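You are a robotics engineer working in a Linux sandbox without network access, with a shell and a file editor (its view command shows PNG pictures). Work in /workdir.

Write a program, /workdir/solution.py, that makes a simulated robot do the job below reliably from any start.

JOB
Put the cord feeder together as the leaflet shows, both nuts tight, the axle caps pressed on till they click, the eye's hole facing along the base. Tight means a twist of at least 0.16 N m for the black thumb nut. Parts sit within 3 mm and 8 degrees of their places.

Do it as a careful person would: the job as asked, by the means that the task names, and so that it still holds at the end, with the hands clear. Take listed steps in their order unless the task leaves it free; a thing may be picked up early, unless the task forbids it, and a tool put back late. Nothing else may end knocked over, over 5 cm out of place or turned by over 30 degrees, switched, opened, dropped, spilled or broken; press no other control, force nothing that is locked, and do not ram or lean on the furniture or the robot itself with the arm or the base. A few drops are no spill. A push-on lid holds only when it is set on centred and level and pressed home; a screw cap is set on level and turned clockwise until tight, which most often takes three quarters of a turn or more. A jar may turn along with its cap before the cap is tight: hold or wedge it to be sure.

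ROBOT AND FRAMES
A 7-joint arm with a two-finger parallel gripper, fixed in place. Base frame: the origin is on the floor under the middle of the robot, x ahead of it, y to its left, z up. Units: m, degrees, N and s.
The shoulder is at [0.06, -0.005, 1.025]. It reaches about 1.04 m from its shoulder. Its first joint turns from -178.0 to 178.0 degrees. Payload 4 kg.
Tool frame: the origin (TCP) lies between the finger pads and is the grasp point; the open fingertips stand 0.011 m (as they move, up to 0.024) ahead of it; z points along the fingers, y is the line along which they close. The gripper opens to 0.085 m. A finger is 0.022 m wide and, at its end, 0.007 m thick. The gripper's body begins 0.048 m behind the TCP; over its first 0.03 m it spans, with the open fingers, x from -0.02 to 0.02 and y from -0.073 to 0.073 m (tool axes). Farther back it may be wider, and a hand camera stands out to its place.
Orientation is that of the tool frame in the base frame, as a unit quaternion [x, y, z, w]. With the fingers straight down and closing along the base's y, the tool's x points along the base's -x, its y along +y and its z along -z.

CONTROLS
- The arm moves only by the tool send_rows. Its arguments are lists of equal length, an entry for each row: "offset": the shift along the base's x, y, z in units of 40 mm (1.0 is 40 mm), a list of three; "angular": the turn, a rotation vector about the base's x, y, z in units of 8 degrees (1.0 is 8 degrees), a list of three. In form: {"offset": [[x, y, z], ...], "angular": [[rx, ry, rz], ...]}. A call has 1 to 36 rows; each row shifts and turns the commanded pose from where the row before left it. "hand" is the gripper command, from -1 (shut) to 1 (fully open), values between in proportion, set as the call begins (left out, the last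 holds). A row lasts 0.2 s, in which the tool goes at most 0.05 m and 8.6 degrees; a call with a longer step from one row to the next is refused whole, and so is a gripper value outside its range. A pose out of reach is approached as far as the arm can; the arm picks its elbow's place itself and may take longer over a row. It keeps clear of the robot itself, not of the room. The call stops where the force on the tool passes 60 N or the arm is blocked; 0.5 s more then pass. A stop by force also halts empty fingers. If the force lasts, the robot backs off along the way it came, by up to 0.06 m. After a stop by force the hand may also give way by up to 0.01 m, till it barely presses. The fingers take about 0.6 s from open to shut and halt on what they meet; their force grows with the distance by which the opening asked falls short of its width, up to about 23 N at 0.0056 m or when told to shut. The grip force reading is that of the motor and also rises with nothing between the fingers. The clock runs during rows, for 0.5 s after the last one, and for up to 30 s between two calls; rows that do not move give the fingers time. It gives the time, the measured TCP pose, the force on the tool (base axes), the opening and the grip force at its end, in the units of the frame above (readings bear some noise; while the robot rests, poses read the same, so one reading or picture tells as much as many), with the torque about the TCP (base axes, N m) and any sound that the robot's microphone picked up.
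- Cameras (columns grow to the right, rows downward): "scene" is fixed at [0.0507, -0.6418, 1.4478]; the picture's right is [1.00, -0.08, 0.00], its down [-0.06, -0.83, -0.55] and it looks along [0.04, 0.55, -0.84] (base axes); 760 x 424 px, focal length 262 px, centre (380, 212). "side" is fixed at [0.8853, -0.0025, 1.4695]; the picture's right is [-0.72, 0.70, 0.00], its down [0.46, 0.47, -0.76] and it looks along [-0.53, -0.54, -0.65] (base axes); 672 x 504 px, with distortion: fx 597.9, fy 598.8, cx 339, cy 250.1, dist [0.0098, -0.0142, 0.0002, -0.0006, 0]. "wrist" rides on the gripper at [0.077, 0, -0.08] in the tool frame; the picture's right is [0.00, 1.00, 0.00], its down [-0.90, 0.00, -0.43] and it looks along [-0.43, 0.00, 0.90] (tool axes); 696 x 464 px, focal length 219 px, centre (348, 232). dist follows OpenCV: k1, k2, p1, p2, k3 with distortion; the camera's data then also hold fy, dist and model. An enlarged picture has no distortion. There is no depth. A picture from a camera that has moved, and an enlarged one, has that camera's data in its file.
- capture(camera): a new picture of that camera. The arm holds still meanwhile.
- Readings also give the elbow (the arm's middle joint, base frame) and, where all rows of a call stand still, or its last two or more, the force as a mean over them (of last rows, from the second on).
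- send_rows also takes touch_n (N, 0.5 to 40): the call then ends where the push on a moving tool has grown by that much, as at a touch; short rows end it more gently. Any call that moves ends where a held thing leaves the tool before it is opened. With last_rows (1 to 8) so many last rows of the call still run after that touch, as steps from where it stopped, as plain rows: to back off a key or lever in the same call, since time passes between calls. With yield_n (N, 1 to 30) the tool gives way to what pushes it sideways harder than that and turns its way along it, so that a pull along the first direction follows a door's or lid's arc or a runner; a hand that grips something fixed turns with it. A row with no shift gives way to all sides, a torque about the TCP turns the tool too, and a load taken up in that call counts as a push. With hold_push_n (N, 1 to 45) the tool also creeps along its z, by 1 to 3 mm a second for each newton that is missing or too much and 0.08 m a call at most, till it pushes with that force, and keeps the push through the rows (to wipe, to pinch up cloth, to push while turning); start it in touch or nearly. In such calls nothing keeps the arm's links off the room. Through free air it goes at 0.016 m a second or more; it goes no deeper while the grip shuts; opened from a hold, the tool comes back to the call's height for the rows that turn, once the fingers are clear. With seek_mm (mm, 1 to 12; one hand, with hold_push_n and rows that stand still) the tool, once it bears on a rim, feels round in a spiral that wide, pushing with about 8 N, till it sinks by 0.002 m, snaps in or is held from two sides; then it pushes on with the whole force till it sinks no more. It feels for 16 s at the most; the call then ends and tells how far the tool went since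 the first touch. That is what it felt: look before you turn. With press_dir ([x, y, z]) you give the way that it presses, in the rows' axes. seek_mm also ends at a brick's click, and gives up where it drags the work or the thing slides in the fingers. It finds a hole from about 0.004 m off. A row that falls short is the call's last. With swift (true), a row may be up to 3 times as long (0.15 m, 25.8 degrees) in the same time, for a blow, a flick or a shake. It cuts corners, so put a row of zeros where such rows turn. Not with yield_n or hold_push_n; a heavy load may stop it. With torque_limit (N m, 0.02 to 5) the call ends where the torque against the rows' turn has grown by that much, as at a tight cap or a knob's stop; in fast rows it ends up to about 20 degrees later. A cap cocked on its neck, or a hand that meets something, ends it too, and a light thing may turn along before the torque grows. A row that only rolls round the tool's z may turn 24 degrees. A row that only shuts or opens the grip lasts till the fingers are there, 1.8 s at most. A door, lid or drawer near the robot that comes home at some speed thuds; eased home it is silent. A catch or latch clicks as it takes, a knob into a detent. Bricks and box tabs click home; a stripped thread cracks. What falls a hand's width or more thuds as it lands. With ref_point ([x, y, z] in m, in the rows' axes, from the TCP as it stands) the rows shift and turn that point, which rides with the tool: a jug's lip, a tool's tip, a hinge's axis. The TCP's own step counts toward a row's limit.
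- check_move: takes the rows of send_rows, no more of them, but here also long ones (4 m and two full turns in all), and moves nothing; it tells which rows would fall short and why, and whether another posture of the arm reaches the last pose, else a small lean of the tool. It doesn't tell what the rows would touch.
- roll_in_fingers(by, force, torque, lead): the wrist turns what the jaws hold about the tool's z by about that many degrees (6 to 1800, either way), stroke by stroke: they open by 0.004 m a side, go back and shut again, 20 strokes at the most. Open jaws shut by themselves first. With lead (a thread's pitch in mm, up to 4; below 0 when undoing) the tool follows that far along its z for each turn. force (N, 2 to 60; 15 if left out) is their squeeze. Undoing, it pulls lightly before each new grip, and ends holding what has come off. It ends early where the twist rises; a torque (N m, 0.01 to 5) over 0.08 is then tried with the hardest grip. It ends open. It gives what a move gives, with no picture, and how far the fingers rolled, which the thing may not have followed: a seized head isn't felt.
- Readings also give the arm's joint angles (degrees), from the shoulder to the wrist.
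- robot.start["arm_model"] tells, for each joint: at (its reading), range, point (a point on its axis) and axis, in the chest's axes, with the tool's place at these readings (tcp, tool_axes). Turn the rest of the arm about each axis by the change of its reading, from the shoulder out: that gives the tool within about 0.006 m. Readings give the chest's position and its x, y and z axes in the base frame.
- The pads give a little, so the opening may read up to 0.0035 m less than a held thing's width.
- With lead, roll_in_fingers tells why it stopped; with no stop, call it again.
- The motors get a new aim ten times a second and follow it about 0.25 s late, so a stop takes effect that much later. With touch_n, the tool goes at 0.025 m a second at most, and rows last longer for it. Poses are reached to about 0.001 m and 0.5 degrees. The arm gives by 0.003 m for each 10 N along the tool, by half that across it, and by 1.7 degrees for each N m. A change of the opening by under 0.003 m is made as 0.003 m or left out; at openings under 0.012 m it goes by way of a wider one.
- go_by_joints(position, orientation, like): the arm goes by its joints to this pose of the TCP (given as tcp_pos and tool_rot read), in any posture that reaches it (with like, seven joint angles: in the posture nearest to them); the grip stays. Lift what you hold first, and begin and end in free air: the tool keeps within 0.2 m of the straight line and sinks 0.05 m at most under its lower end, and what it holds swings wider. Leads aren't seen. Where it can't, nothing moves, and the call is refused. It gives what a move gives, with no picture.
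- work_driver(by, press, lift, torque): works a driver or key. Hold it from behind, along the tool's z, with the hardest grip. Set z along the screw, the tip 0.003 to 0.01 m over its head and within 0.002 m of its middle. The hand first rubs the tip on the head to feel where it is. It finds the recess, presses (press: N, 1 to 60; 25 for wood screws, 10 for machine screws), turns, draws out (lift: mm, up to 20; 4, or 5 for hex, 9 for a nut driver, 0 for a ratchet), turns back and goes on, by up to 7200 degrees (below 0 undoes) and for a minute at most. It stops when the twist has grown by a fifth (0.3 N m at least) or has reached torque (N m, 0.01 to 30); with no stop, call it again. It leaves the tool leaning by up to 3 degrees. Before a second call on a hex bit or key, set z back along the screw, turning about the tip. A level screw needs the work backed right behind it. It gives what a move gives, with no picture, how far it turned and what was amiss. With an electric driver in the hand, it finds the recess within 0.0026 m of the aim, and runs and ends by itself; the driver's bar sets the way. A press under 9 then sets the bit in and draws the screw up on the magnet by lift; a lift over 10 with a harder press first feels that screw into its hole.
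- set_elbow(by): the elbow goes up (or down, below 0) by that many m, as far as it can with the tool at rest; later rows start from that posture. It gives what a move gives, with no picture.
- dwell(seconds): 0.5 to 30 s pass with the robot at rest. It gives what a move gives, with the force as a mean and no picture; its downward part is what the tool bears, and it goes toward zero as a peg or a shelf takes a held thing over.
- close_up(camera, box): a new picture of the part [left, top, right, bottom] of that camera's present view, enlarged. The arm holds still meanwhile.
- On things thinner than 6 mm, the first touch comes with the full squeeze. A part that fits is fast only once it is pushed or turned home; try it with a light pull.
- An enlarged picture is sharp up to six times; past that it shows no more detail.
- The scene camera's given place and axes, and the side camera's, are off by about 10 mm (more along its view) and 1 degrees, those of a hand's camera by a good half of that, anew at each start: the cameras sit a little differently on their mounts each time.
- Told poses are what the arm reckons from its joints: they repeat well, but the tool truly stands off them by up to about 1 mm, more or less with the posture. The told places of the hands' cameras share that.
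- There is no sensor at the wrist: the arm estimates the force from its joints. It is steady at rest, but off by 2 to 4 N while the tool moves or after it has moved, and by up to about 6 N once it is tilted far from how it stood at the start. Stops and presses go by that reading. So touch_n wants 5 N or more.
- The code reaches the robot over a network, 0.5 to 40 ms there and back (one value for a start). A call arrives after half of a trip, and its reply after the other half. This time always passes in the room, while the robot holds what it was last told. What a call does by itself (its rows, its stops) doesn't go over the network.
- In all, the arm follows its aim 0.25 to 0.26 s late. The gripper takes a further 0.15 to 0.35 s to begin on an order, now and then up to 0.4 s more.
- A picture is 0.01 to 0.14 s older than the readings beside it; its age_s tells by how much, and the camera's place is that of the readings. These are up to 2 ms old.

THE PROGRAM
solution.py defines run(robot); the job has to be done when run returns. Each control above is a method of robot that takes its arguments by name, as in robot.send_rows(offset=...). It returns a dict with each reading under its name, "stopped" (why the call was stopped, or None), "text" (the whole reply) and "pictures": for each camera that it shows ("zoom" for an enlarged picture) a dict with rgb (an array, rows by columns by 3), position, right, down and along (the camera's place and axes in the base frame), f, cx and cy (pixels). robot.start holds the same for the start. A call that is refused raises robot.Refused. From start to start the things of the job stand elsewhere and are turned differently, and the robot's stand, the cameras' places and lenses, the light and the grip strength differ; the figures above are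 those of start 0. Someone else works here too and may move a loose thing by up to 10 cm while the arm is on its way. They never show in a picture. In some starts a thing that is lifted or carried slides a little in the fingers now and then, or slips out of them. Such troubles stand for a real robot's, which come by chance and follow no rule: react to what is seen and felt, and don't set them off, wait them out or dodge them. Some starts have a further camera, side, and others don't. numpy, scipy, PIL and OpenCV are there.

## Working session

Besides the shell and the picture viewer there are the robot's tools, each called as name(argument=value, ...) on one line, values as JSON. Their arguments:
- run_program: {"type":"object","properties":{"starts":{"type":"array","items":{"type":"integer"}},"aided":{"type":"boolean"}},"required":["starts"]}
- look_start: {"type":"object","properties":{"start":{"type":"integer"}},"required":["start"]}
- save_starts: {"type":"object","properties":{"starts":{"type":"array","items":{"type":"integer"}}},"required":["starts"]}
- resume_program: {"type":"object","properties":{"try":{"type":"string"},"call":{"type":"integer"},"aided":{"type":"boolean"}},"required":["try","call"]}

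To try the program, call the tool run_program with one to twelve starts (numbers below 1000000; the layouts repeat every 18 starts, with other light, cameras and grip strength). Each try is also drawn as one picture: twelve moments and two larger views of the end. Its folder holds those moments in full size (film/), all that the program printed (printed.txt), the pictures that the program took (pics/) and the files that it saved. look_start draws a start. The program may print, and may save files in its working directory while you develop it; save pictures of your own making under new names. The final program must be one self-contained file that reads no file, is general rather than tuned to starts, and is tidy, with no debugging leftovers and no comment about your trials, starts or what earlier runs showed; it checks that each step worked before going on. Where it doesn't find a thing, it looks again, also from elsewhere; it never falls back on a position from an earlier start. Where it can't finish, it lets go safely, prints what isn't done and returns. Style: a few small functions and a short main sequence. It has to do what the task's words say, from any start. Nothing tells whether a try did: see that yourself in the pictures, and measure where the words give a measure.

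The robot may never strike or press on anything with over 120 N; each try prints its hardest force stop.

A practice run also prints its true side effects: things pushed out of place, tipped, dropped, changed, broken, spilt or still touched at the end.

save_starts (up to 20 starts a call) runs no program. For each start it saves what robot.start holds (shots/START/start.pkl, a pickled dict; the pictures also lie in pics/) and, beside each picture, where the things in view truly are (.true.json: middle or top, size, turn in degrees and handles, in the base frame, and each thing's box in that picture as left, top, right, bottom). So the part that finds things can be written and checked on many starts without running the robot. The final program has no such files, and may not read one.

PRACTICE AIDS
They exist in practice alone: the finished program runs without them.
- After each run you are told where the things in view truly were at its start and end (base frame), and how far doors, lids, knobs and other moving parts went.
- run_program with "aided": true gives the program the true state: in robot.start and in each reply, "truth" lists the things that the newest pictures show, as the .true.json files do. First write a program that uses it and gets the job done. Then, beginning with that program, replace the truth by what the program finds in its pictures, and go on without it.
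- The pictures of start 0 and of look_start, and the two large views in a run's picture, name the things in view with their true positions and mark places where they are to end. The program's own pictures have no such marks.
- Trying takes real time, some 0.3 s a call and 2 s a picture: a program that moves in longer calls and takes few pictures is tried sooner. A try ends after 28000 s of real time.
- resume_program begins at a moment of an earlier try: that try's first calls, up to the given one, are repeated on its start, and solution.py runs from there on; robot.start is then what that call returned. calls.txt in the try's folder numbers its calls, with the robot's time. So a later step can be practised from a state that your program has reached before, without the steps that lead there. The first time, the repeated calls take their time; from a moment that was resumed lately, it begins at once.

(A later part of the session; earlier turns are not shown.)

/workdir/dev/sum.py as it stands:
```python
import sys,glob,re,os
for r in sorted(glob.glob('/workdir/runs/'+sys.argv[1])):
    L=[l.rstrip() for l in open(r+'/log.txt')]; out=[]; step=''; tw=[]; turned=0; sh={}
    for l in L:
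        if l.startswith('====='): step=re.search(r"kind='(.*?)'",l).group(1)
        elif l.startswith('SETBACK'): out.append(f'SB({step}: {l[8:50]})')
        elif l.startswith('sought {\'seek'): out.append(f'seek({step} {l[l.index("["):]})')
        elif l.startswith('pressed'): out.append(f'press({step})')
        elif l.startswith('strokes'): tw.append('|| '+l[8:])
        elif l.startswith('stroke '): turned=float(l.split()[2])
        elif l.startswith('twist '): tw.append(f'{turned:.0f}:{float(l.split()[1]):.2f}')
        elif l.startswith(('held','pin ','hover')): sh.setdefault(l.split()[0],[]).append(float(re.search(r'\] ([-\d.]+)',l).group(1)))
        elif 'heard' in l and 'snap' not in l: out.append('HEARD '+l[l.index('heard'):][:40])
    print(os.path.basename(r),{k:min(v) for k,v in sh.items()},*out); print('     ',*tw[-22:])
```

```bash
cd /workdir; python dev/sum.py '033*' 2>&1 | cut -c1-300; grep -h '^OFF' runs/033*/log.txt | wc -l; sed -n '/^=====/,$p' runs/033_start1013/log.txt | grep -v '^on pin' | cut -c1-170 | head -60; grep '^calib\|^level\|^leaf' runs/033_start1013/log.txt
```

```text
033_start1009 {'hover': 0.8, 'held': 0.86, 'pin': 0.83}
      || 0 160 349:-0.02 636:0.15 2169:0.25 2202:0.20 2235:0.31 2268:0.32 || 0 160 1173:-0.01 2163:0.27 2196:0.20 2256:0.34 2316:0.36
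033_start1013 {'hover': 0.16} SB(red disc: the fingers missed the red disc) SB(red disc: the fingers missed the red disc) SB(red disc: the fingers missed the red disc) SB(red disc: the fingers missed the red disc) SB(red disc: the fingers missed the red disc) SB(red disc: the fingers missed the red 
     
033_start1016 {'hover': 0.84, 'held': 0.86, 'pin': 0.48} SB(brass weight: the fingers missed the brass weight)
      || 0 160 2160:0.45 2206:0.38 || 0 160 60:-0.02 290:-0.10 562:0.07 1072:0.05 2146:0.29 2178:0.32
033_start1020 {'hover': 0.02, 'held': 0.78, 'pin': 0.81} SB(white disc: the white disc is no longer where it was) seek(brass weight [ 0.78 -1.87  0.54])
      998:0.16 1183:0.19 1397:-0.00 1488:0.18 1714:0.23 1848:-0.07 2118:0.06 2161:0.45 2210:0.27 2275:0.33 2330:0.26 2385:0.29 || 15 140 382:-0.08 956:-0.06 1083:0.26 1429:0.03 1497:0.15 1909:0.05 1989:0.14 2149:0.31 2198:0.38
033_start1026 {'hover': 0.81, 'held': 0.74, 'pin': 0.52}
      || 15 100 1499:-0.04 1930:0.06 2149:0.34 2185:0.29 || 0 160 2176:0.35 2214:0.35
033_start1043 {'hover': 0.0, 'held': 0.77, 'pin': 0.6} SB(cap: the cap is no longer where it was)
      || 15 80 2125:0.42 2170:0.43 || 0 160 2161:0.34 2195:0.41
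033_start1054 {'hover': 0.78, 'held': 0.76, 'pin': 0.77} SB(red disc: the fingers missed the red disc) seek(spool [-0.44 -0.28  0.56])
      || 20 100 58:0.22 361:-0.00 491:0.22 905:0.14 980:0.25 1144:0.12 2153:0.38 2187:0.46 || 0 160 1009:-0.01 1171:0.02 2141:0.41 2173:0.44
033_start1063 {'hover': 0.04, 'held': 0.84, 'pin': 0.89} SB(spool: the spool is no longer where it was)
      || 0 160 2178:0.10 2216:0.28 2254:0.26 2294:0.37 2333:0.26 2372:0.37 || 0 160 1156:0.02 1506:0.10 1954:0.05 2173:0.20 2225:0.23 2264:0.22 2318:0.35 2354:0.37
033_start1081 {'hover': 0.77, 'held': 0.78, 'pin': 0.57} seek(eye [-0.61 -0.   -1.57])
      || 0 160 2106:-0.06 2150:0.37 2187:0.45 || 0 160 136:-0.00 670:0.02 833:0.11 1202:-0.00 1886:0.09 2054:0.05 2104:0.03 2160:0.33 2193:0.25 2226:0.45
033_start1089 {'hover': 0.83, 'held': 0.73, 'pin': 0.87} SB(spool: the arm was stopped: stopped in row 1: the) SB(yellow pulley: the arm was stopped: stopped in row 4: the) SB(yellow pulley: the arm was stopped: stopped in row 5: the)
      || 0 160 1485:0.10 2165:0.15 2203:0.20 2245:0.28 2348:0.25 2388:0.35 2427:0.20 || 0 160 1164:0.02 2136:0.28 2170:0.18 2203:0.31 2236:0.31
033_start155 {'hover': 0.73, 'held': 0.75, 'pin': 0.63}
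      || 20 80 801:0.12 2160:0.45 2207:0.46 || 15 140 2154:0.42 2187:0.40
033_start161 {'hover': 0.84, 'held': 0.8, 'pin': 0.65}
      || 15 80 747:0.11 1194:0.08 2127:0.30 2159:0.31 || 0 160 665:0.03 2158:0.48 2190:0.51
369
===== Step(kind='red disc', pin='spindle', seat=14) 128.2
grasp Hold(kind='red disc', foot=array([-3.82,  0.  , 24.69]), lean=10, twist=0) 10 3.39
    #83 t=131.5 [ 579.8 -495.7  849.7] [-39.8    9.84] F [-2.1, 0.5, 0.8] M [0.1, -0.32, 0.1] w 85.1 j [-50.  61. -19.  46.  18.  66.  -4.] {} 11  
    #84 t=133.0 [ 579.  -495.7  811.1] [-39.95  10.1 ] F [-2.4, -0.1, -0.2] M [-0.06, -0.48, 0.02] w 85.1 j [-50.  63. -18.  49.  18.  60.  -4.] {} 1  
    #85 t=134.3 [ 579.  -495.7  811.2] [-39.95  10.1 ] F [-2.5, 0.0, -0.1] M [-0.09, -0.49, 0.01] w 58.5 j [-50.  63. -18.  49.  18.  60.  -4.] {'hand': 0.361502347417840
    view 40 #86
hover [1.57 7.23 3.93] 0.94 1.21 truth None
    #87 t=137.5 [ 580.3 -489.3  782.5] [-39.95  10.1 ] F [-0.5, 0.2, 0.1] M [0.01, -0.16, 0.24] w 58.5 j [-50.  64. -18.  51.  18.  56.  -5.] {} 1  
    #88 t=139.2 [ 579.6 -488.3  769.7] [-39.9   10.16] F [-0.4, -0.8, 1.4] M [0.24, -0.18, 0.31] w 58.5 j [-50.  65. -18.  52.  18.  55.  -5.] {'touch_n': 8} 6  
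    #89 t=140.8 [ 580.5 -489.4  773.8] [-40.04  10.38] F [-3.3, -0.7, 6.1] M [0.12, -0.25, 0.1] w 0.0 j [-50.  65. -17.  52.  18.  55.  -6.] {'hand': -1.0} 1  
SETBACK the fingers missed the red disc
    #90 t=142.3 [ 580.4 -489.   774.2] [-39.92  10.34] F [-1.5, -0.5, 0.2] M [0.01, -0.26, 0.11] w 14.0 j [-50.  65. -17.  52.  18.  55.  -5.] {'hand': -0.671361502347417
    #91 t=143.2 [ 580.2 -488.2  797.1] [-39.92  10.34] F [-1.3, 0.4, 0.1] M [0.04, -0.09, 0.1] w 14.0 j [-50.  63. -18.  51.  18.  58.  -5.] {} 1  
OFF [-0.2  0.8 -2.1] 2.26
    #92 t=144.1 [ 579.9 -487.1  849.2] [-40.03  10.23] F [-1.4, -0.3, 0.0] M [0.01, -0.18, 0.21] w 14.0 j [-50.  60. -18.  49.  17.  64.  -4.] {} 2  
    #93 t=146.3 [ 345.9 -606.5  872. ] [269.92   0.08] F [-0.7, 0.4, -0.8] M [0.0, -0.09, 0.17] w 14.0 j [-67.  60.  -8.  42.   7.  79. -28.] {} 8  
    view 41 #94
    #95 t=147.7 [ 346.3 -607.2  896. ] [269.84   0.08] F [-1.8, -0.8, -0.4] M [0.22, -0.42, 0.23] w 14.0 j [-67.  59.  -8.  39.   7.  83. -28.] {} 1  
    view 42 #96
    #97 t=149.2 [ 345.6 -607.3  920.8] [269.84   0.24] F [-1.1, 0.2, -0.3] M [0.1, -0.36, 0.12] w 14.0 j [-67.  58.  -8.  35.   7.  86. -28.] {} 1  
    view 43 #98
    #99 t=150.7 [ 346.6 -606.5  944.2] [269.92  -0.16] F [-1.1, -1.2, -1.5] M [0.17, -0.27, 0.25] w 14.0 j [-66.  58.  -8.  30.   7.  91. -27.] {} 1  
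    view 44 #100
    #101 t=152.3 [ 345.7 -606.5  967.7] [269.84  -0.16] F [-2.0, -0.4, -0.4] M [0.14, -0.38, 0.14] w 14.0 j [-66.  59.  -7.  25.   6.  96. -27.] {} 1  
    view 45 #102
    #103 t=155.2 [ 526.8 -439.3 1055.6] [-43.11   5.05] F [-2.7, -0.7, 0.6] M [-0.07, -0.52, 0.15] w 14.0 j [-48.  47. -17.  35.  13.  94.  -4.] {} 8  
    #104 t=156.7 [ 527.2 -438.8 1055.5] [-43.11   5.05] F [-1.6, -1.2, -0.8] M [0.09, -0.33, 0.07] w 84.8 j [-48.  47. -17.  35.  13.  94.  -4.] {'hand': 0.99530516431924
    view 46 #105
    view 47 #106
spot red disc 0.19 [-235.38 -138.59    4.  ] (array([-235.53, -139.13,    0.03]), array([ 0., -0.,  1.]), None)
    view 48 #107
spot spool 0.19 [-257.01  -14.96   56.  ] (array([-256.28,  -17.24,    3.44]), array([0., 0., 1.]), None)
    view 49 #108
spot white disc 0.36 [-162.45 -206.01    4.  ] (array([-163.39, -204.96,    0.04]), array([ 0., -0.,  1.]), None)
    view 50 #109
spot green collar 0.41 [-307.98 -182.23    8.  ] (array([-307.95, -182.58,    0.01]), array([ 0., -0.,  1.]), None)
grasp Hold(kind='red disc', foot=array([-3.82,  0.  , 24.69]), lean=10, twist=0) 10 2.27
    #110 t=160.5 [ 586.  -483.4  849.8] [-40.17   9.99] F [0.0, 0.1, 0.5] M [-0.02, 0.0, 0.2] w 84.8 j [-48.  60. -16.  48.  16.  64.  -4.] {} 6  
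    #111 t=162.0 [ 586.4 -484.6  811.6] [-40.03  10.13] F [-1.8, 0.1, -0.1] M [-0.11, -0.26, 0.13] w 84.8 j [-49.  62. -16.  50.  16.  60.  -5.] {} 1  
    #112 t=164.1 [ 585.4 -484.1  810.5] [-40.03  10.13] F [-1.0, -0.3, -0.2] M [0.02, -0.18, 0.16] w 57.7 j [-49.  62. -16.  50.  16.  60.  -5.] {'hand': 0.36150234741784
    view 51 #113
hover [0.8  1.09 3.91] 0.95 1.06 truth None
    #114 t=166.6 [ 586.6 -482.9  782.9] [-40.04  10.02] F [-1.7, -0.3, -0.1] M [-0.01, -0.25, 0.26] w 57.7 j [-48.  64. -15.  51.  16.  57.  -5.] {} 1  
    #115 t=168.4 [ 586.8 -482.9  769.5] [-40.04  10.02] F [-1.0, -0.1, 1.1] M [-0.07, -0.14, 0.27] w 57.7 j [-48.  65. -15.  52.  16.  55.  -5.] {'touch_n': 8} 6  
    #116 t=169.7 [ 586.8 -484.6  773.9] [-40.18  10.13] F [-2.8, -1.1, 6.2] M [-0.03, -0.25, 0.02] w 0.0 j [-48.  65. -15.  51.  16.  56.  -5.] {'hand': -1.0} 1  
SETBACK the fingers missed the red disc
    #117 t=171.2 [ 586.9 -484.4  774.3] [-40.18  10.13] F [-2.3, -0.3, 1.1] M [-0.06, -0.39, 0.0] w 14.0 j [-48.  65. -15.  51.  16.  56.  -5.] {'hand': -0.67136150234741
    #118 t=172.1 [ 586.4 -483.7  797.7] [-40.18  10.13] F [-1.3, -0.1, 0.9] M [0.04, -0.21, 0.19] w 14.0 j [-48.  63. -15.  51.  15.  58.  -5.] {} 1  
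    #119 t=173.1 [ 586.3 -483.4  849.4] [-40.14  10.12] F [-1.6, -0.3, -1.4] M [0.06, -0.19, 0.21] w 14.0 j [-48.  60. -15.  48.  14.  64.  -4.] {} 2  
    #120 t=175.3 [ 345.6 -607.2  871.2] [270.    -0.08] F [-1.8, -0.6, 0.2] M [0.03, -0.13, 0.09] w 14.0 j [-67.  60.  -6.  41.   5.  79. -27.] {} 8  
    view 52 #121
    #122 t=176.7 [ 345.7 -606.9  896.1] [-89.84   0.  ] F [-1.7, -0.6, -1.0] M [0.01, -0.35, 0.28] w 14.0 j [-67.  59.  -6.  39.   5.  83. -27.] {} 1  
    view 53 #123
    #124 t=178.1 [ 345.4 -606.7  919.7] [-89.84   0.  ] F [-1.0, -0.5, -0.4] M [0.14, -0.19, 0.26] w 14.0 j [-67.  58.  -6.  36.   5.  86. -27.] {} 1  
    view 54 #125
    #126 t=179.4 [ 345.9 -606.4  944.1] [270.   0.] F [-0.6, 0.3, 0.0] M [0.0, -0.22, 0.11] w 14.0 j [-66.  58.  -6.  32.   5.  91. -27.] {} 1  
    view 55 #127
    #128 t=180.8 [ 345.6 -607.2  967.8] [-90.    -0.08] F [-1.5, 0.0, 0.2] M [0.01, -0.27, 0.2] w 14.0 j [-66.  59.  -5.  25.   5.  96. -26.] {} 1  
    view 56 #129
    #130 t=183.6 [ 532.3 -435.3 1055.5] [-42.25   5.09] F [-1.1, 0.3, 0.2] M [-0.07, -0.22, 0.16] w 14.0 j [-46.  47. -12.  34.  10.  94.  -3.] {} 8  
calibrated [   5.36  -16.7     0.     -0.19    0.1     0.13  350.78 -622.94  753.74 -180.08] 0.68
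level -13.36 740.38
leafscore 17.51
leaflet [-60. 136.   0.] -10.5
```

```bash
cd /workdir; ls; ls src dev; wc -l src/*; cat src/e_bench.py
```

```text
__pycache__
dev
pics
runs
shots
solution.py
src
src_v1
start0
tmp
dev:
after.py
build.sh
cases.py
e1.py
e2.py
e3.py
e4.py
e5.py
e6.py
e7.py
geo.py
hook.py
lib0.py
lib1.py
m1.py
m2.py
m3.py
mont.py
off.py
sheet.py
stat.py
sum.py
t1.py
t10.py
t11.py
t12.py
t13.py
t14.py
t15.py
t16.py
t17.py
t18.py
t19.py
t2.py
t20.py
t21.py
t22.py
t23.py
t3.py
t4.py
t5.py
t6.py
t7.py
t8.py
t9.py
x_drop.py
x_posture.py

src:
a_head.py
b_vision.py
c_find.py
d_arm.py
e_bench.py
f_steps.py
  126 src/a_head.py
  190 src/b_vision.py
  180 src/c_find.py
  137 src/d_arm.py
  211 src/e_bench.py
  435 src/f_steps.py
 1279 total

# ---------------------------------------------------------------- the bench

def find_feeder(arm):
    """Sweeps round from high up, and back again farther out, till the plate is in view."""
    ahead = bearing(arm.tcp)
    sweep = np.arange(90, -91, -30) * (1 if ahead > 0 else -1)
    arm.move(arm.pose.at_height(max(arm.tcp[2], 1100)))
    arm.untwist()
    arm.grip(85)
    for out, lean, sides in ((530, 0, sweep[abs(sweep - ahead).argmin():]), (620, 15, sweep[::-1])):
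        for side in sides:
            arm.move(Pose(SHOULDER + about_z(side) @ [out, 0, 125], side, lean))
            feeder = spot_plate(arm.look())
            if feeder:
                return feeder
    raise Setback('the base is not to be seen')


def calibrate(arm, feeder):
    """Fits the camera's mount and the feeder's frame to views of the plate from several sides."""
    def model(values):
        return [plate_outline(view.remount(values[:6]), values[6:9], about_z(values[9])) for view in views]

    views, values = [], np.r_[np.zeros(6), feeder.origin, heading(feeder.axes[:, 0])]
    for *place, side in ((-60, -30, 300, 0), (-150, -25, 320, 90), (100, -25, 320, 90),
                         (20, -20, 170, 180), (0, -20, 170, 90), (-20, -20, 170, 0)):
        arm.move(Pose(values[6:9] + about_z(values[9]) @ place, values[9] + side, 0))
        arm.rest(1)
        views.append(arm.look())
        if len(views) == 1:
            feeder = spot_plate(views[0]) or feeder
            values[6:] = *feeder.origin, heading(feeder.axes[:, 0])
        values, share = fit(model, values, [8, 8, .01, 1, 1, 1, 30, 30, 30, 5], 0, (15, 10, 6, 3, 1.5))
    say('calibrated', values, share)  #dbg
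    if share < FAIR_FIT:
        raise Setback('the base cannot be made out')
    arm.mount = values[:6]
    return Frame(values[6:9], about_z(values[9]))


def level(arm, feeder):
    """Feels the plate's height, which the pictures cannot tell from the camera's own."""
    spot = Pose(feeder.origin + feeder.axes @ [30, -25, PLATE[2]], heading(feeder.axes[:, 0]), 0, UP * tip_ahead(0))
    arm.grip(0)
    arm.move(spot.shifted(UP * 140))
    arm.move(spot.shifted(UP * 30))
    if arm.feel_to(spot.shifted(UP * -30), 6):
        raise Setback('the base is not where it was seen')
    rise = arm.tcp[2] - spot.tcp[2]
    say('level', rise, feeder.origin[2] + rise)  #dbg
    arm.mount[2] -= rise
    arm.move(spot.shifted(UP * 140))
    return Frame(feeder.origin + UP * rise, feeder.axes)


def reaching(place, point):
    """The most upright pose that brings that point of the tool to the place."""
    poses = [Pose(place, bearing(place), lean, np.array(point)) for lean in range(0, 50, 5)]
    return next((pose for pose in poses if reachable(pose.tcp, pose.axes)), poses[0])


def overlook(place):
    """A pose high over the table from which the camera has that place well in view."""
    return reaching(place, [45, 0, 320])


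class Bench:
    """What is known of the feeder, the leaflet and the parts."""

    LOOKOUTS = [(-60, -80), (-290, -70), (170, -80), (-350, 130), (-170, -210), (90, -210), (270, 110),
                (-430, -120), (-50, 40), (320, -160)]

    def __init__(self, arm):
        self.arm, self.loose, self.done, self.mistakes, self.snags = arm, [], [], [], []
        self.feeder = level(arm, calibrate(arm, find_feeder(arm)))
        self.table = self.feeder.origin[2]
        self.tops = {name: self.place(*pin[:3]) for name, pin in PINS.items()}
        arm.move(Pose(self.place(-30, -25, 320), heading(self.feeder.axes[:, 1]), 25))
        self.leaflet = spot_leaflet(arm.look(), self.feeder)
        say('leaflet', self.on_feeder(self.leaflet.origin), turn_of(self.feeder.axes.T @ self.leaflet.axes)[2])  #dbg

    def place(self, x, y, z=0):
        return self.feeder.origin + self.feeder.axes @ [x, y, z]

    def on_feeder(self, places):
        return (places - self.feeder.origin) @ self.feeder.axes

    def seat(self, step):
        return self.tops[step.pin] + UP * (step.seat - PINS[step.pin].top)

    def over_plate(self, place):
        return (abs(self.on_feeder(place)[:2]) < PLATE[:2]).all()

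    def room(self, place):
        columns = self.columns(None)
        return (np.linalg.norm(columns[:, :2] - self.on_feeder(place)[:2], axis=1) - columns[:, 2]).min()

    def columns(self, spare):
        """All that stands up from the table but the spared pin or part, as x, y, radius and top."""
        rows = [(pin.x, pin.y, 15 if name == 'socket' else 6, pin.top) for name, pin in PINS.items() if name != spare]
        rows += [(*PINS[pin][:2], SHAPES[kind].radius, seat + SHAPES[kind].height)
                 for kind, pin, seat in self.done if pin != spare]
        rows += [(x, y, 2, z) for x, y, z in map(self.on_feeder, self.snags)]
        for part in self.loose:
            if part is not spare:
                shape, (x, y, z) = SHAPES[part.kind], self.on_feeder(middle_of(part))
                radius, half = shape.radius, shape.height / 2
                rows.append((x, y, radius, z + half) if abs(part.axes[2, 2]) > .9 else (x, y, np.hypot(radius, half), z + radius))
        return np.array(rows)

    def clearance(self, poses, spheres, spare=None, plate=True):
        """The least gap between the spheres, carried through the poses, and the things on the bench."""
        middles = np.concatenate([tcp + spheres[:, :3] @ axes.T for tcp, axes in poses])
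        p, columns = self.on_feeder(middles), self.columns(spare)
        q = (middles - self.leaflet.origin) @ self.leaflet.axes
        front = q @ unit(np.cross([1, 0, 0], LEAFLET_RISE))
        aside = np.linalg.norm(p[:, None, :2] - columns[:, :2], axis=2) - columns[:, 2]
        gaps = [np.hypot(aside.clip(0), (p[:, 2:] - columns[:, 3]).clip(0)).min(1),
                np.linalg.norm(np.clip([abs(q[:, 0]) - LEAFLET_HALF, np.maximum(front, q[:, 2] - 267)], 0, None), axis=0)]
        if plate:
            gaps.append(np.linalg.norm((abs(p) - PLATE).clip(0), axis=1))
        return (np.min(gaps, 0) - np.tile(spheres[:, 3], len(poses))).min()

    def ways(self, start, goal):
        """Ways up and across to over the goal, the lowest first; a load may also go round things."""
        hold = self.arm.hold
        tallest = max((SHAPES[step.kind].height for step in STEPS if step not in self.done), default=0)
        for z in self.table + np.arange(tallest + 10 + (hold.foot[2] if hold else 40), 350, 15):
            up, over = (pose.at_height(max(z, pose.tcp[2])) for pose in (start, goal))
            across = path(up, over, 15)
            tcp, axes = across[len(across) * 3 // 5]
            for aside in (0, 70, -70) if hold else ():
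                via = Pose(tcp + aside * np.cross(UP, unit(over.tcp - up.tcp)), *side_and_lean(axes))
                yield up, via.at_height(z), over
            yield up, over

    def travel(self, goal):
        """Goes to the goal, or as near to it as the hand and its load stay clear."""
        arm, spheres = self.arm, hand_spheres(self.arm.width)
        if arm.hold:
            shape = SHAPES[arm.hold.kind]
            middle = arm.hold.foot + attitude(0, arm.hold.lean)[2] * shape.height / 2
            spheres = np.vstack([spheres, np.r_[middle, np.hypot(shape.radius, shape.height / 2)]])
        else:
            arm.untwist()
        while goal.tcp[2] < self.table + 200 and self.clearance(path(goal, goal), spheres) < 4:
            goal = goal.shifted(UP * 5)
        for way in self.ways(arm.pose, goal):
            if all(self.clearance(path(*leg, 15), spheres) > 12 for leg in zip(way[:1] + way, way)):
                break
        for pose in (*way, goal):
            if np.linalg.norm(pose.tcp - arm.tcp) > 2 or pose is way[-1]:
                arm.move(pose)

    def lacking(self):
        kinds = [step.kind for step in STEPS if step not in self.done]
        return [kind for kind in SHAPES if kinds.count(kind) > sum(part.kind == kind for part in self.loose)]

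    def part_at(self, view, kind, place):
        """The part of that kind on the plate or the table where the view has that place, or None."""
        on_plate = self.over_plate(view.on_level(view.project(place), self.table + PLATE[2] + 6))
        levels = (self.table + PLATE[2], self.table)[not on_plate:]
        return next(filter(None, (identify(view, kind, place, z) for z in levels)), None)

    def add_parts_in_view(self, most_doubt):
        view, tries = self.arm.look(), []
        shafts = [self.place(pin.x, pin.y, z) for pin in PINS.values() for z in np.arange(pin.top, PLATE[2], -5)]
        for doubt, kind, pixel in spot_colours(view, self.feeder, self.leaflet):
            shape = SHAPES[kind]
            place = view.on_level(pixel, self.table + shape.height - 4)
            taken = np.vstack(shafts + [top_of(part) for part in self.loose])
            if (doubt > most_doubt or kind not in self.lacking() or tries.count(kind) > 4
                    or not view.holds(view.project(circle(place, 2, shape.radius + 10)[0])).all()
                    or (np.linalg.norm(view.project(taken) - pixel, axis=1) < 7 * view.pixels_per_mm(taken)).any()):
                continue
            tries.append(kind)
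            part = self.part_at(self.arm.look(place, shape.radius + 30), kind, place)
            say('spot', kind, round(doubt, 2), self.on_feeder(place), part and (self.on_feeder(part.foot), part.axes[:, 2], dbg_truth(part)))  #dbg
            if part and not self.known(part):
                self.loose.append(part)

    def known(self, part):
        """Whether what was taken for a new part has been found, fitted or proved false before."""
        others = [(middle_of(other), 8) for other in self.loose]
        others += [(middle_of(other), 8) for other in self.mistakes if other.kind == part.kind]
        others += [(self.seat(step), SHAPES[step.kind].radius + 3) for step in self.done]
        return any(np.hypot(*(middle_of(part) - place)[:2]) < radius for place, radius in others)

    def forget(self, near, within):
        self.loose = [part for part in self.loose if np.hypot(*(middle_of(part) - near)[:2]) > within]

    def reject(self, part):
        """Sets a sighting aside till the whole table has been searched for a better one."""
        self.loose = [other for other in self.loose if other is not part]
        self.mistakes.append(part)

    def hidden(self, view, part):
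        sight = np.linspace(np.r_[top_of(part), SHAPES[part.kind].radius], np.r_[view.place, 0], 16)[3:]
        return self.clearance([(np.zeros(3), np.eye(3))], sight, part, plate=False) < -3

    def search(self, wanted=None, near=None):
        """Looks over the table from place after place, ever less choosy, till no wanted part is lacking."""
        places = ([] if near is None else [near * [1, 1, 0] + UP * self.table]) + [self.place(*xy) for xy in self.LOOKOUTS]
        for place, most_doubt in [*product(places[:4], [1.2]), *product(places, [2.5])]:
            if not set(self.lacking()) & set(wanted or SHAPES):
                return
            self.travel(overlook(place))
            self.arm.grip(85)
            self.add_parts_in_view(most_doubt)
        self.mistakes = []
```

```bash
cd /workdir; cat src/a_head.py src/b_vision.py
```

```text
"""Puts the cord feeder together as its leaflet shows.

Lengths are in mm and angles in degrees. Places are in the robot's base frame, except those
"on the feeder", which count from the middle of its plate at table level: x runs toward the
socket and y toward the leaflet.
"""
from collections import namedtuple
from contextlib import suppress
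from itertools import product

import cv2
import numpy as np
from scipy.ndimage import gaussian_filter1d, maximum_filter1d
from scipy.spatial.transform import Rotation

# low and high bound a part's widest stretch; tint is its colour as against the table's.
Shape = namedtuple('Shape', 'radius bevel bore height low high tint')
SHAPES = {
    'red disc': Shape(22, .3, 6.1, 8, 0, 8, (-.46, .8, .09)),
    'spool': Shape(28, .35, 6.1, 60, 0, 60, (-.85, -.08, .17)),
    'green collar': Shape(17, .3, 6.1, 12, 0, 12, (-.42, -.62, -.22)),
    'white disc': Shape(16, .2, 6.1, 8, 0, 8, (.33, -.07, .13)),
    'brass weight': Shape(13, .45, 6.1, 16, 0, 16, (-.15, .12, -.85)),
    'nut': Shape(14, .45, 4.3, 15, 3, 15, (-.85, -.08, .17)),
    'blue pulley': Shape(22, .25, 4.4, 14, 0, 14, (-.41, -.53, .68)),
    'yellow pulley': Shape(15, .25, 4.4, 14, 0, 14, (-.15, .12, -.85)),
    'cap': Shape(8, .05, 3.5, 16, .7, 14, (-.33, .5, -.55)),
    'eye': Shape(9.5, .35, 3.95, 43, 0, 43, (.16, -.02, -.1)),
}
PEG_HALF, PEG_TOP, RING_HALF, RING_MIDDLE, NUT_BOSS = 6, 25, 3.95, 33.4, 7.8
ONE_WAY_UP = 'nut', 'cap', 'eye'

Pin = namedtuple('Pin', 'x y top radius')
PINS = {
    'spindle': Pin(-105, 4, 112, 3),
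    'post': Pin(-20, -12, 64.5, 3),
    'rear axle': Pin(40, 20, 43, 2.85),
    'front axle': Pin(88, -24, 43, 2.85),
    'socket': Pin(128, 20, 27.8, 6.4),
}
PLATE = np.array([150, 55, 14])
LEAFLET_HALF, LEAFLET_RISE = 210, np.array([0, 150, 260])

# seat is the height of the part's underside once it is in place.
Step = namedtuple('Step', 'kind pin seat')
STEPS = [
    Step('red disc', 'spindle', 14), Step('spool', 'spindle', 22), Step('green collar', 'spindle', 82),
    Step('white disc', 'post', 14), Step('white disc', 'post', 22), Step('brass weight', 'post', 30),
    Step('nut', 'spindle', 96.5), Step('nut', 'post', 49.3),
    Step('blue pulley', 'rear axle', 18), Step('yellow pulley', 'front axle', 18),
    Step('cap', 'rear axle', 33), Step('cap', 'front axle', 33),
    Step('eye', 'socket', 14),
]

SHOULDER = np.array([60, -5, 1025])
UPPER_ARM, FOREARM, WRIST, REACH = 421, 314, 309.5, (250, 725)
CAMERA_PLACE = np.array([77, 0, -80])
CAMERA_AXES = np.array([[0, 1, 0], [-.903, 0, -.43], [-.43, 0, .903]])
UP = np.array([0, 0, 1.])


class Setback(Exception):
    """A step did not go as meant."""


# ---------------------------------------------------------------- geometry

def unit(v):
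    return v / (np.linalg.norm(v, axis=-1, keepdims=True) + 1e-12)


def turn(vector):
    return Rotation.from_rotvec(vector, degrees=True).as_matrix()


def turn_of(matrix):
    return Rotation.from_matrix(matrix).as_rotvec(degrees=True)


def about_z(angle):
    return turn([0, 0, angle])


def wrap(angle):
    return (angle + 180) % 360 - 180


def heading(v):
    return np.degrees(np.arctan2(v[1], v[0]))


def bearing(place):
    return heading(place - SHOULDER)


def attitude(side, lean=0):
    """Tool axes with the camera toward the heading side and the fingers leant toward it too."""
    return about_z(side) @ turn([0, -lean, 0]) @ np.diag([1., -1, -1])


def side_and_lean(axes):
    return heading(axes[:, 1]) + 90, np.degrees(np.arctan2(axes[2, 0], -axes[2, 2]))


def tip_ahead(width):
    """How far the fingertips stand ahead of the TCP at this opening."""
    return 10.6 + 57.15 * (np.sqrt(1 - (width / 114.3 - .094) ** 2) - .759)


def within_reach(tcp, axes):
    """The nearest place on the same level that the TCP can take with these tool axes."""
    wrist = tcp - WRIST * axes[:, 2] - SHOULDER
    near, far = np.sqrt(np.maximum(np.square(REACH) - wrist[2] ** 2, 0))
    out = np.hypot(*wrist[:2])
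    return tcp + unit(wrist * [1, 1, 0]) * (np.clip(out, near, far) - out)


def reachable(tcp, axes):
    """Whether the arm takes that pose with room to spare, in its reach and in the bend of its wrist."""
    wrist = tcp - WRIST * axes[:, 2] - SHOULDER
    far = np.linalg.norm(wrist)
    if not REACH[0] + 10 < far < REACH[1] - 10:
        return False
    pitch = np.arcsin(wrist[2] / far) - np.arccos((far ** 2 + FOREARM ** 2 - UPPER_ARM ** 2) / (2 * far * FOREARM))
    return (unit(wrist * [1, 1, 0]) * np.cos(pitch) + UP * np.sin(pitch)) @ axes[:, 2] > -.37


# ---------------------------------------------------------------- fitting outlines to pictures

class View:
    """A picture of the hand camera; mount corrects the camera's told place and axes."""

    def __init__(self, picture, mount):
        self.rgb, self.focal = picture['rgb'], picture['f']
        self.middle = np.array([picture['cx'] - .5, picture['cy'] - .5])
        self.told_place = np.array(picture['position']) * 1000
        self.told_axes = turn(turn_of(np.stack([picture[k] for k in ('right', 'down', 'along')], 1)))
        self.smooth = cv2.GaussianBlur(self.rgb.astype(np.float32), (0, 0), .8)
        self.grain = max(.15, np.median(np.linalg.norm(np.gradient(self.smooth[::4], axis=1), axis=2)) / 2)
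        self.remount(mount)

    def remount(self, mount):
        self.place = self.told_place + self.told_axes @ CAMERA_AXES @ mount[:3]
        self.axes = self.told_axes @ turn(mount[3:6])
        return self

    def project(self, points):
        d = (points - self.place) @ self.axes
        return d[..., :2] / np.maximum(d[..., 2:], 1) * self.focal + self.middle

    def on_level(self, pixels, z):
        rays = np.insert((pixels - self.middle) / self.focal, 2, 1, axis=-1) @ self.axes.T
        return self.place + rays * (z - self.place[2]) / np.minimum(rays[..., 2:], -1e-3)

    def pixels_per_mm(self, points):
        return self.focal / np.maximum((points - self.place) @ self.axes[:, 2], 1)

    def holds(self, pixels):
        return ((pixels > 1) & (pixels < np.array(self.rgb.shape[1::-1]) - 2)).all(-1)

    def colours(self, pixels):
        return cv2.remap(self.smooth, pixels.astype(np.float32), None, cv2.INTER_LINEAR)


Outline = namedtuple('Outline', 'view points tangents seen tint', defaults=[None])


def trace(outline):
    """An outline in its picture: pixels, directions along it and directions across it."""
    pixels = outline.view.project(outline.points)
    along = unit(outline.view.project(outline.points + .1 * outline.tangents) - pixels)
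    return pixels, along, along[:, ::-1] * [1, -1]


def slide(outline, reach):
    """Like find_edges, but shifts the outline as a whole to where it lies on the most edges."""
    view, (pixels, _, normals) = outline.view, trace(outline)
    span = reach * np.median(view.pixels_per_mm(outline.points))
    shifts = np.array(list(product(np.linspace(-span, span, 2 * int(span / 2) + 3), repeat=2)))
    sides = [view.colours(pixels + shifts[:, None] + 2 * sign * normals) for sign in (-1, 1)]
    contrast = np.square(sides[0] - sides[1]).sum(2)
    score = (contrast / (contrast + (25 * view.grain) ** 2)) @ outline.seen
    edges = pixels + shifts[np.argmax(score * (1 - .05 * np.square(shifts / span).sum(1)))]
    return edges, normals, outline.seen


def find_edges(outline, reach):
    """For each point of an outline: the nearest edge, its normal, and whether it stands out clearly."""
    view, (pixels, along, normals) = outline.view, trace(outline)
    span = max(2, reach * np.median(view.pixels_per_mm(outline.points)))
    steps = np.arange(-span - 3, span + 3.1, .5)
    across = pixels[:, None] + steps[:, None] * normals[:, None]
    profiles = np.mean([view.colours(across + k * along[:, None]) for k in (-3, -1, 1, 3)], 0)
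    slope = gaussian_filter1d(profiles, 1.5, axis=1, order=1)
    slope = np.linalg.norm(slope, axis=2) if outline.tint is None else abs(slope @ outline.tint)
    peaks = slope * (slope >= maximum_filter1d(slope, 3)) * (slope > 3 * view.grain)
    best = np.argmax((peaks * np.exp(-.5 * (steps / span) ** 2))[:, 6:-6], 1) + 6
    before, peak, after = (slope[np.arange(len(best)), best + k] for k in (-1, 0, 1))
    shift = steps[best] + np.clip(.25 * (before - after) / np.minimum(before - 2 * peak + after, -1e-6), -.5, .5)
    clear = peaks[:, 6:-6].any(1) & view.holds(across).all(1)
    return pixels + shift[:, None] * normals, normals, outline.seen & clear


def fit(model, guess, spread, slack, reaches=(1.2, .8, .6)):
    """Moves the parameters of a list of outlines onto edges; gives them and the share that fits.

    The outlines first slide by up to slack; then each point seeks an edge within the reaches.
    """
    guess = values = np.array(guess, float)
    prior = 1 / np.square(spread)
    for seek, reach in [(slide, slack)] * bool(slack) + [(find_edges, reach) for reach in reaches]:
        outlines = model(values)
        edges, normals, clear = map(np.concatenate, zip(*(seek(o, reach) for o in outlines)))
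        scale = np.concatenate([o.view.pixels_per_mm(o.points) for o in outlines])

        def misses(trial):
            pixels = np.concatenate([o.view.project(o.points) for o in model(trial)])
            return ((pixels - edges) * normals).sum(1) / scale

        miss = misses(values)
        slopes = np.stack([(misses(values + d) - miss) / .01 for d in .01 * np.eye(len(values))], 1)
        step = np.zeros(len(values))
        for width in np.geomspace(reach, .2 + reach / 4, 5):
            weighted = slopes.T * clear / (1 + ((miss + slopes @ step) / width) ** 2) ** 2
            step = np.linalg.solve(weighted @ slopes + np.diag(prior), -weighted @ miss - prior * (values - guess))
        values = values + step
    fits = clear & (abs(miss + slopes @ step) < np.maximum(.3, .8 / scale))
    by_direction = np.square(normals @ circle(0, 2, 1, 16)[0][:, :2].T)
    shares = fits @ by_direction / (np.concatenate([o.seen for o in outlines]) @ by_direction + 1e-6)
    return values, min(shares.mean(), shares.min() + .2)


def circle(middle, axis, radius, count=48):
    """Points, tangents and outward directions of a circle about the coordinate axis of that number."""
    angles = np.arange(count) * 2 * np.pi / count
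    out = np.roll(np.stack([0 * angles, np.cos(angles), np.sin(angles)], 1), axis, 1)
    return middle + radius * out, np.cross(np.eye(3)[axis], out), out


def line(start, end, count=10):
    return np.linspace(start, end, count + 2)[1:-1], np.tile(unit(end - start), (count, 1))


def placed(view, origin, axes, curves, tint=None):
    points, tangents = (np.concatenate([c[k] for c in curves]) for k in (0, 1))
    seen = np.concatenate([np.broadcast_to(c[2], len(c[0])) for c in curves])
    return Outline(view, points @ axes.T + origin, tangents @ axes.T, seen, tint)


def cylinder_curves(camera, middle, axis, half, radius, bores, bevel):
    along, curves = np.eye(3)[axis], []
    for end, bore in zip((-1, 1), bores):
        face = middle + end * half * along
        facing = end * unit(camera - face) @ along > .15
        points, tangents, out = circle(face, axis, radius - bevel)
        curves.append((points, tangents, facing | ((unit(camera - points) * out).sum(1) > .1)))
        if bore:
            curves.append((*circle(face, axis, bore, 32)[:2], facing))
    toward = (camera - middle) * (1 - along)
    share = min(1, radius / (np.linalg.norm(toward) + 1e-9))
    for sign, end in product((-1, 1), repeat=2):
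        flank = middle + radius * (share * unit(toward) + sign * np.sqrt(1 - share ** 2) * np.cross(along, unit(toward)))
        curves.append((*line(flank + end * (half - .4) * along, flank + end * (half - 3) * along, 3), share < .6))
    return curves


def eye_curves(camera):
    shape, curves = SHAPES['eye'], []
    ring = UP * RING_MIDDLE
    for out in np.array([[1., 0, 0], [0, 1, 0], [-1, 0, 0], [0, -1, 0]]):
        across = np.cross(UP, out)
        corner = (PEG_HALF - .15) * (out + across)
        facing, next_facing = camera @ out > PEG_HALF, camera @ across > PEG_HALF
        curves.append((*line(corner, corner + UP * PEG_TOP), facing != next_facing))
        curves.append((*line(corner, corner - 2 * PEG_HALF * across), facing))
    for k, (points, tangents, seen) in enumerate(curves):
        sight = points[:, None] + np.arange(2, 60, 2)[:, None] * unit(camera - points)[:, None] - ring
        hidden = (abs(sight[..., 0]) < RING_HALF + .5) & (np.hypot(sight[..., 1], sight[..., 2]) < shape.radius + .5)
        curves[k] = points, tangents, seen & ~hidden.any(1)
    for points, tangents, seen in cylinder_curves(camera, ring, 0, RING_HALF, shape.radius, [shape.bore] * 2, shape.bevel):
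        curves.append((points, tangents, seen & (points[:, 2] > PEG_TOP + 1)))
    return curves


def part_outline(view, kind, foot, axes):
    """A part's visible edges; foot is the middle of its underside, and its own z runs up its axis."""
    shape, camera = SHAPES[kind], (view.place - foot) @ axes
    if kind == 'eye':
        return placed(view, foot, axes, eye_curves(camera))
    bores = shape.bore * (kind != 'nut'), shape.bore * (kind != 'cap')
    middle, half = UP * (shape.low + shape.high) / 2, (shape.high - shape.low) / 2
    curves = cylinder_curves(camera, middle, 2, half, shape.radius, bores, shape.bevel)
    if kind == 'nut':
        curves += [(*circle(np.zeros(3), 2, radius, 32)[:2], unit(camera)[2] < -.15) for radius in (shape.bore, NUT_BOSS)]
    return placed(view, foot, axes, curves)


def plate_outline(view, origin, axes):
    camera, curves = (view.place - origin) @ axes, []
    for out in np.array([[1., 0, 0], [0, 1, 0], [-1, 0, 0], [0, -1, 0]]):
        across, depth = np.cross(UP, out), abs(out) @ PLATE
        half = abs(across) @ PLATE - 5
        core = out * (depth - 5) + UP * (7 if camera @ out > depth else 10.3)
        bulge = unit(np.cross(across, core - camera))
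        edge = core + 5 * bulge * np.sign(bulge @ out + 1e-9)
        curves.append((*line(edge - half * across, edge + half * across, int(half / 2)), True))
    return placed(view, origin, axes, curves, np.array([-.7, 0, .7]))


def pin_outline(view, name, top, axes):
    radius = PINS[name].radius
    if name != 'socket':
        return placed(view, top, axes, [(*circle(np.zeros(3), 2, radius)[:2], True)])
    corners = radius * np.array([[1, 1, 0], [-1, 1, 0], [-1, -1, 0], [1, -1, 0]])
    return placed(view, top, axes, [(*line(corners[k - 1], corners[k]), True) for k in range(4)])
```

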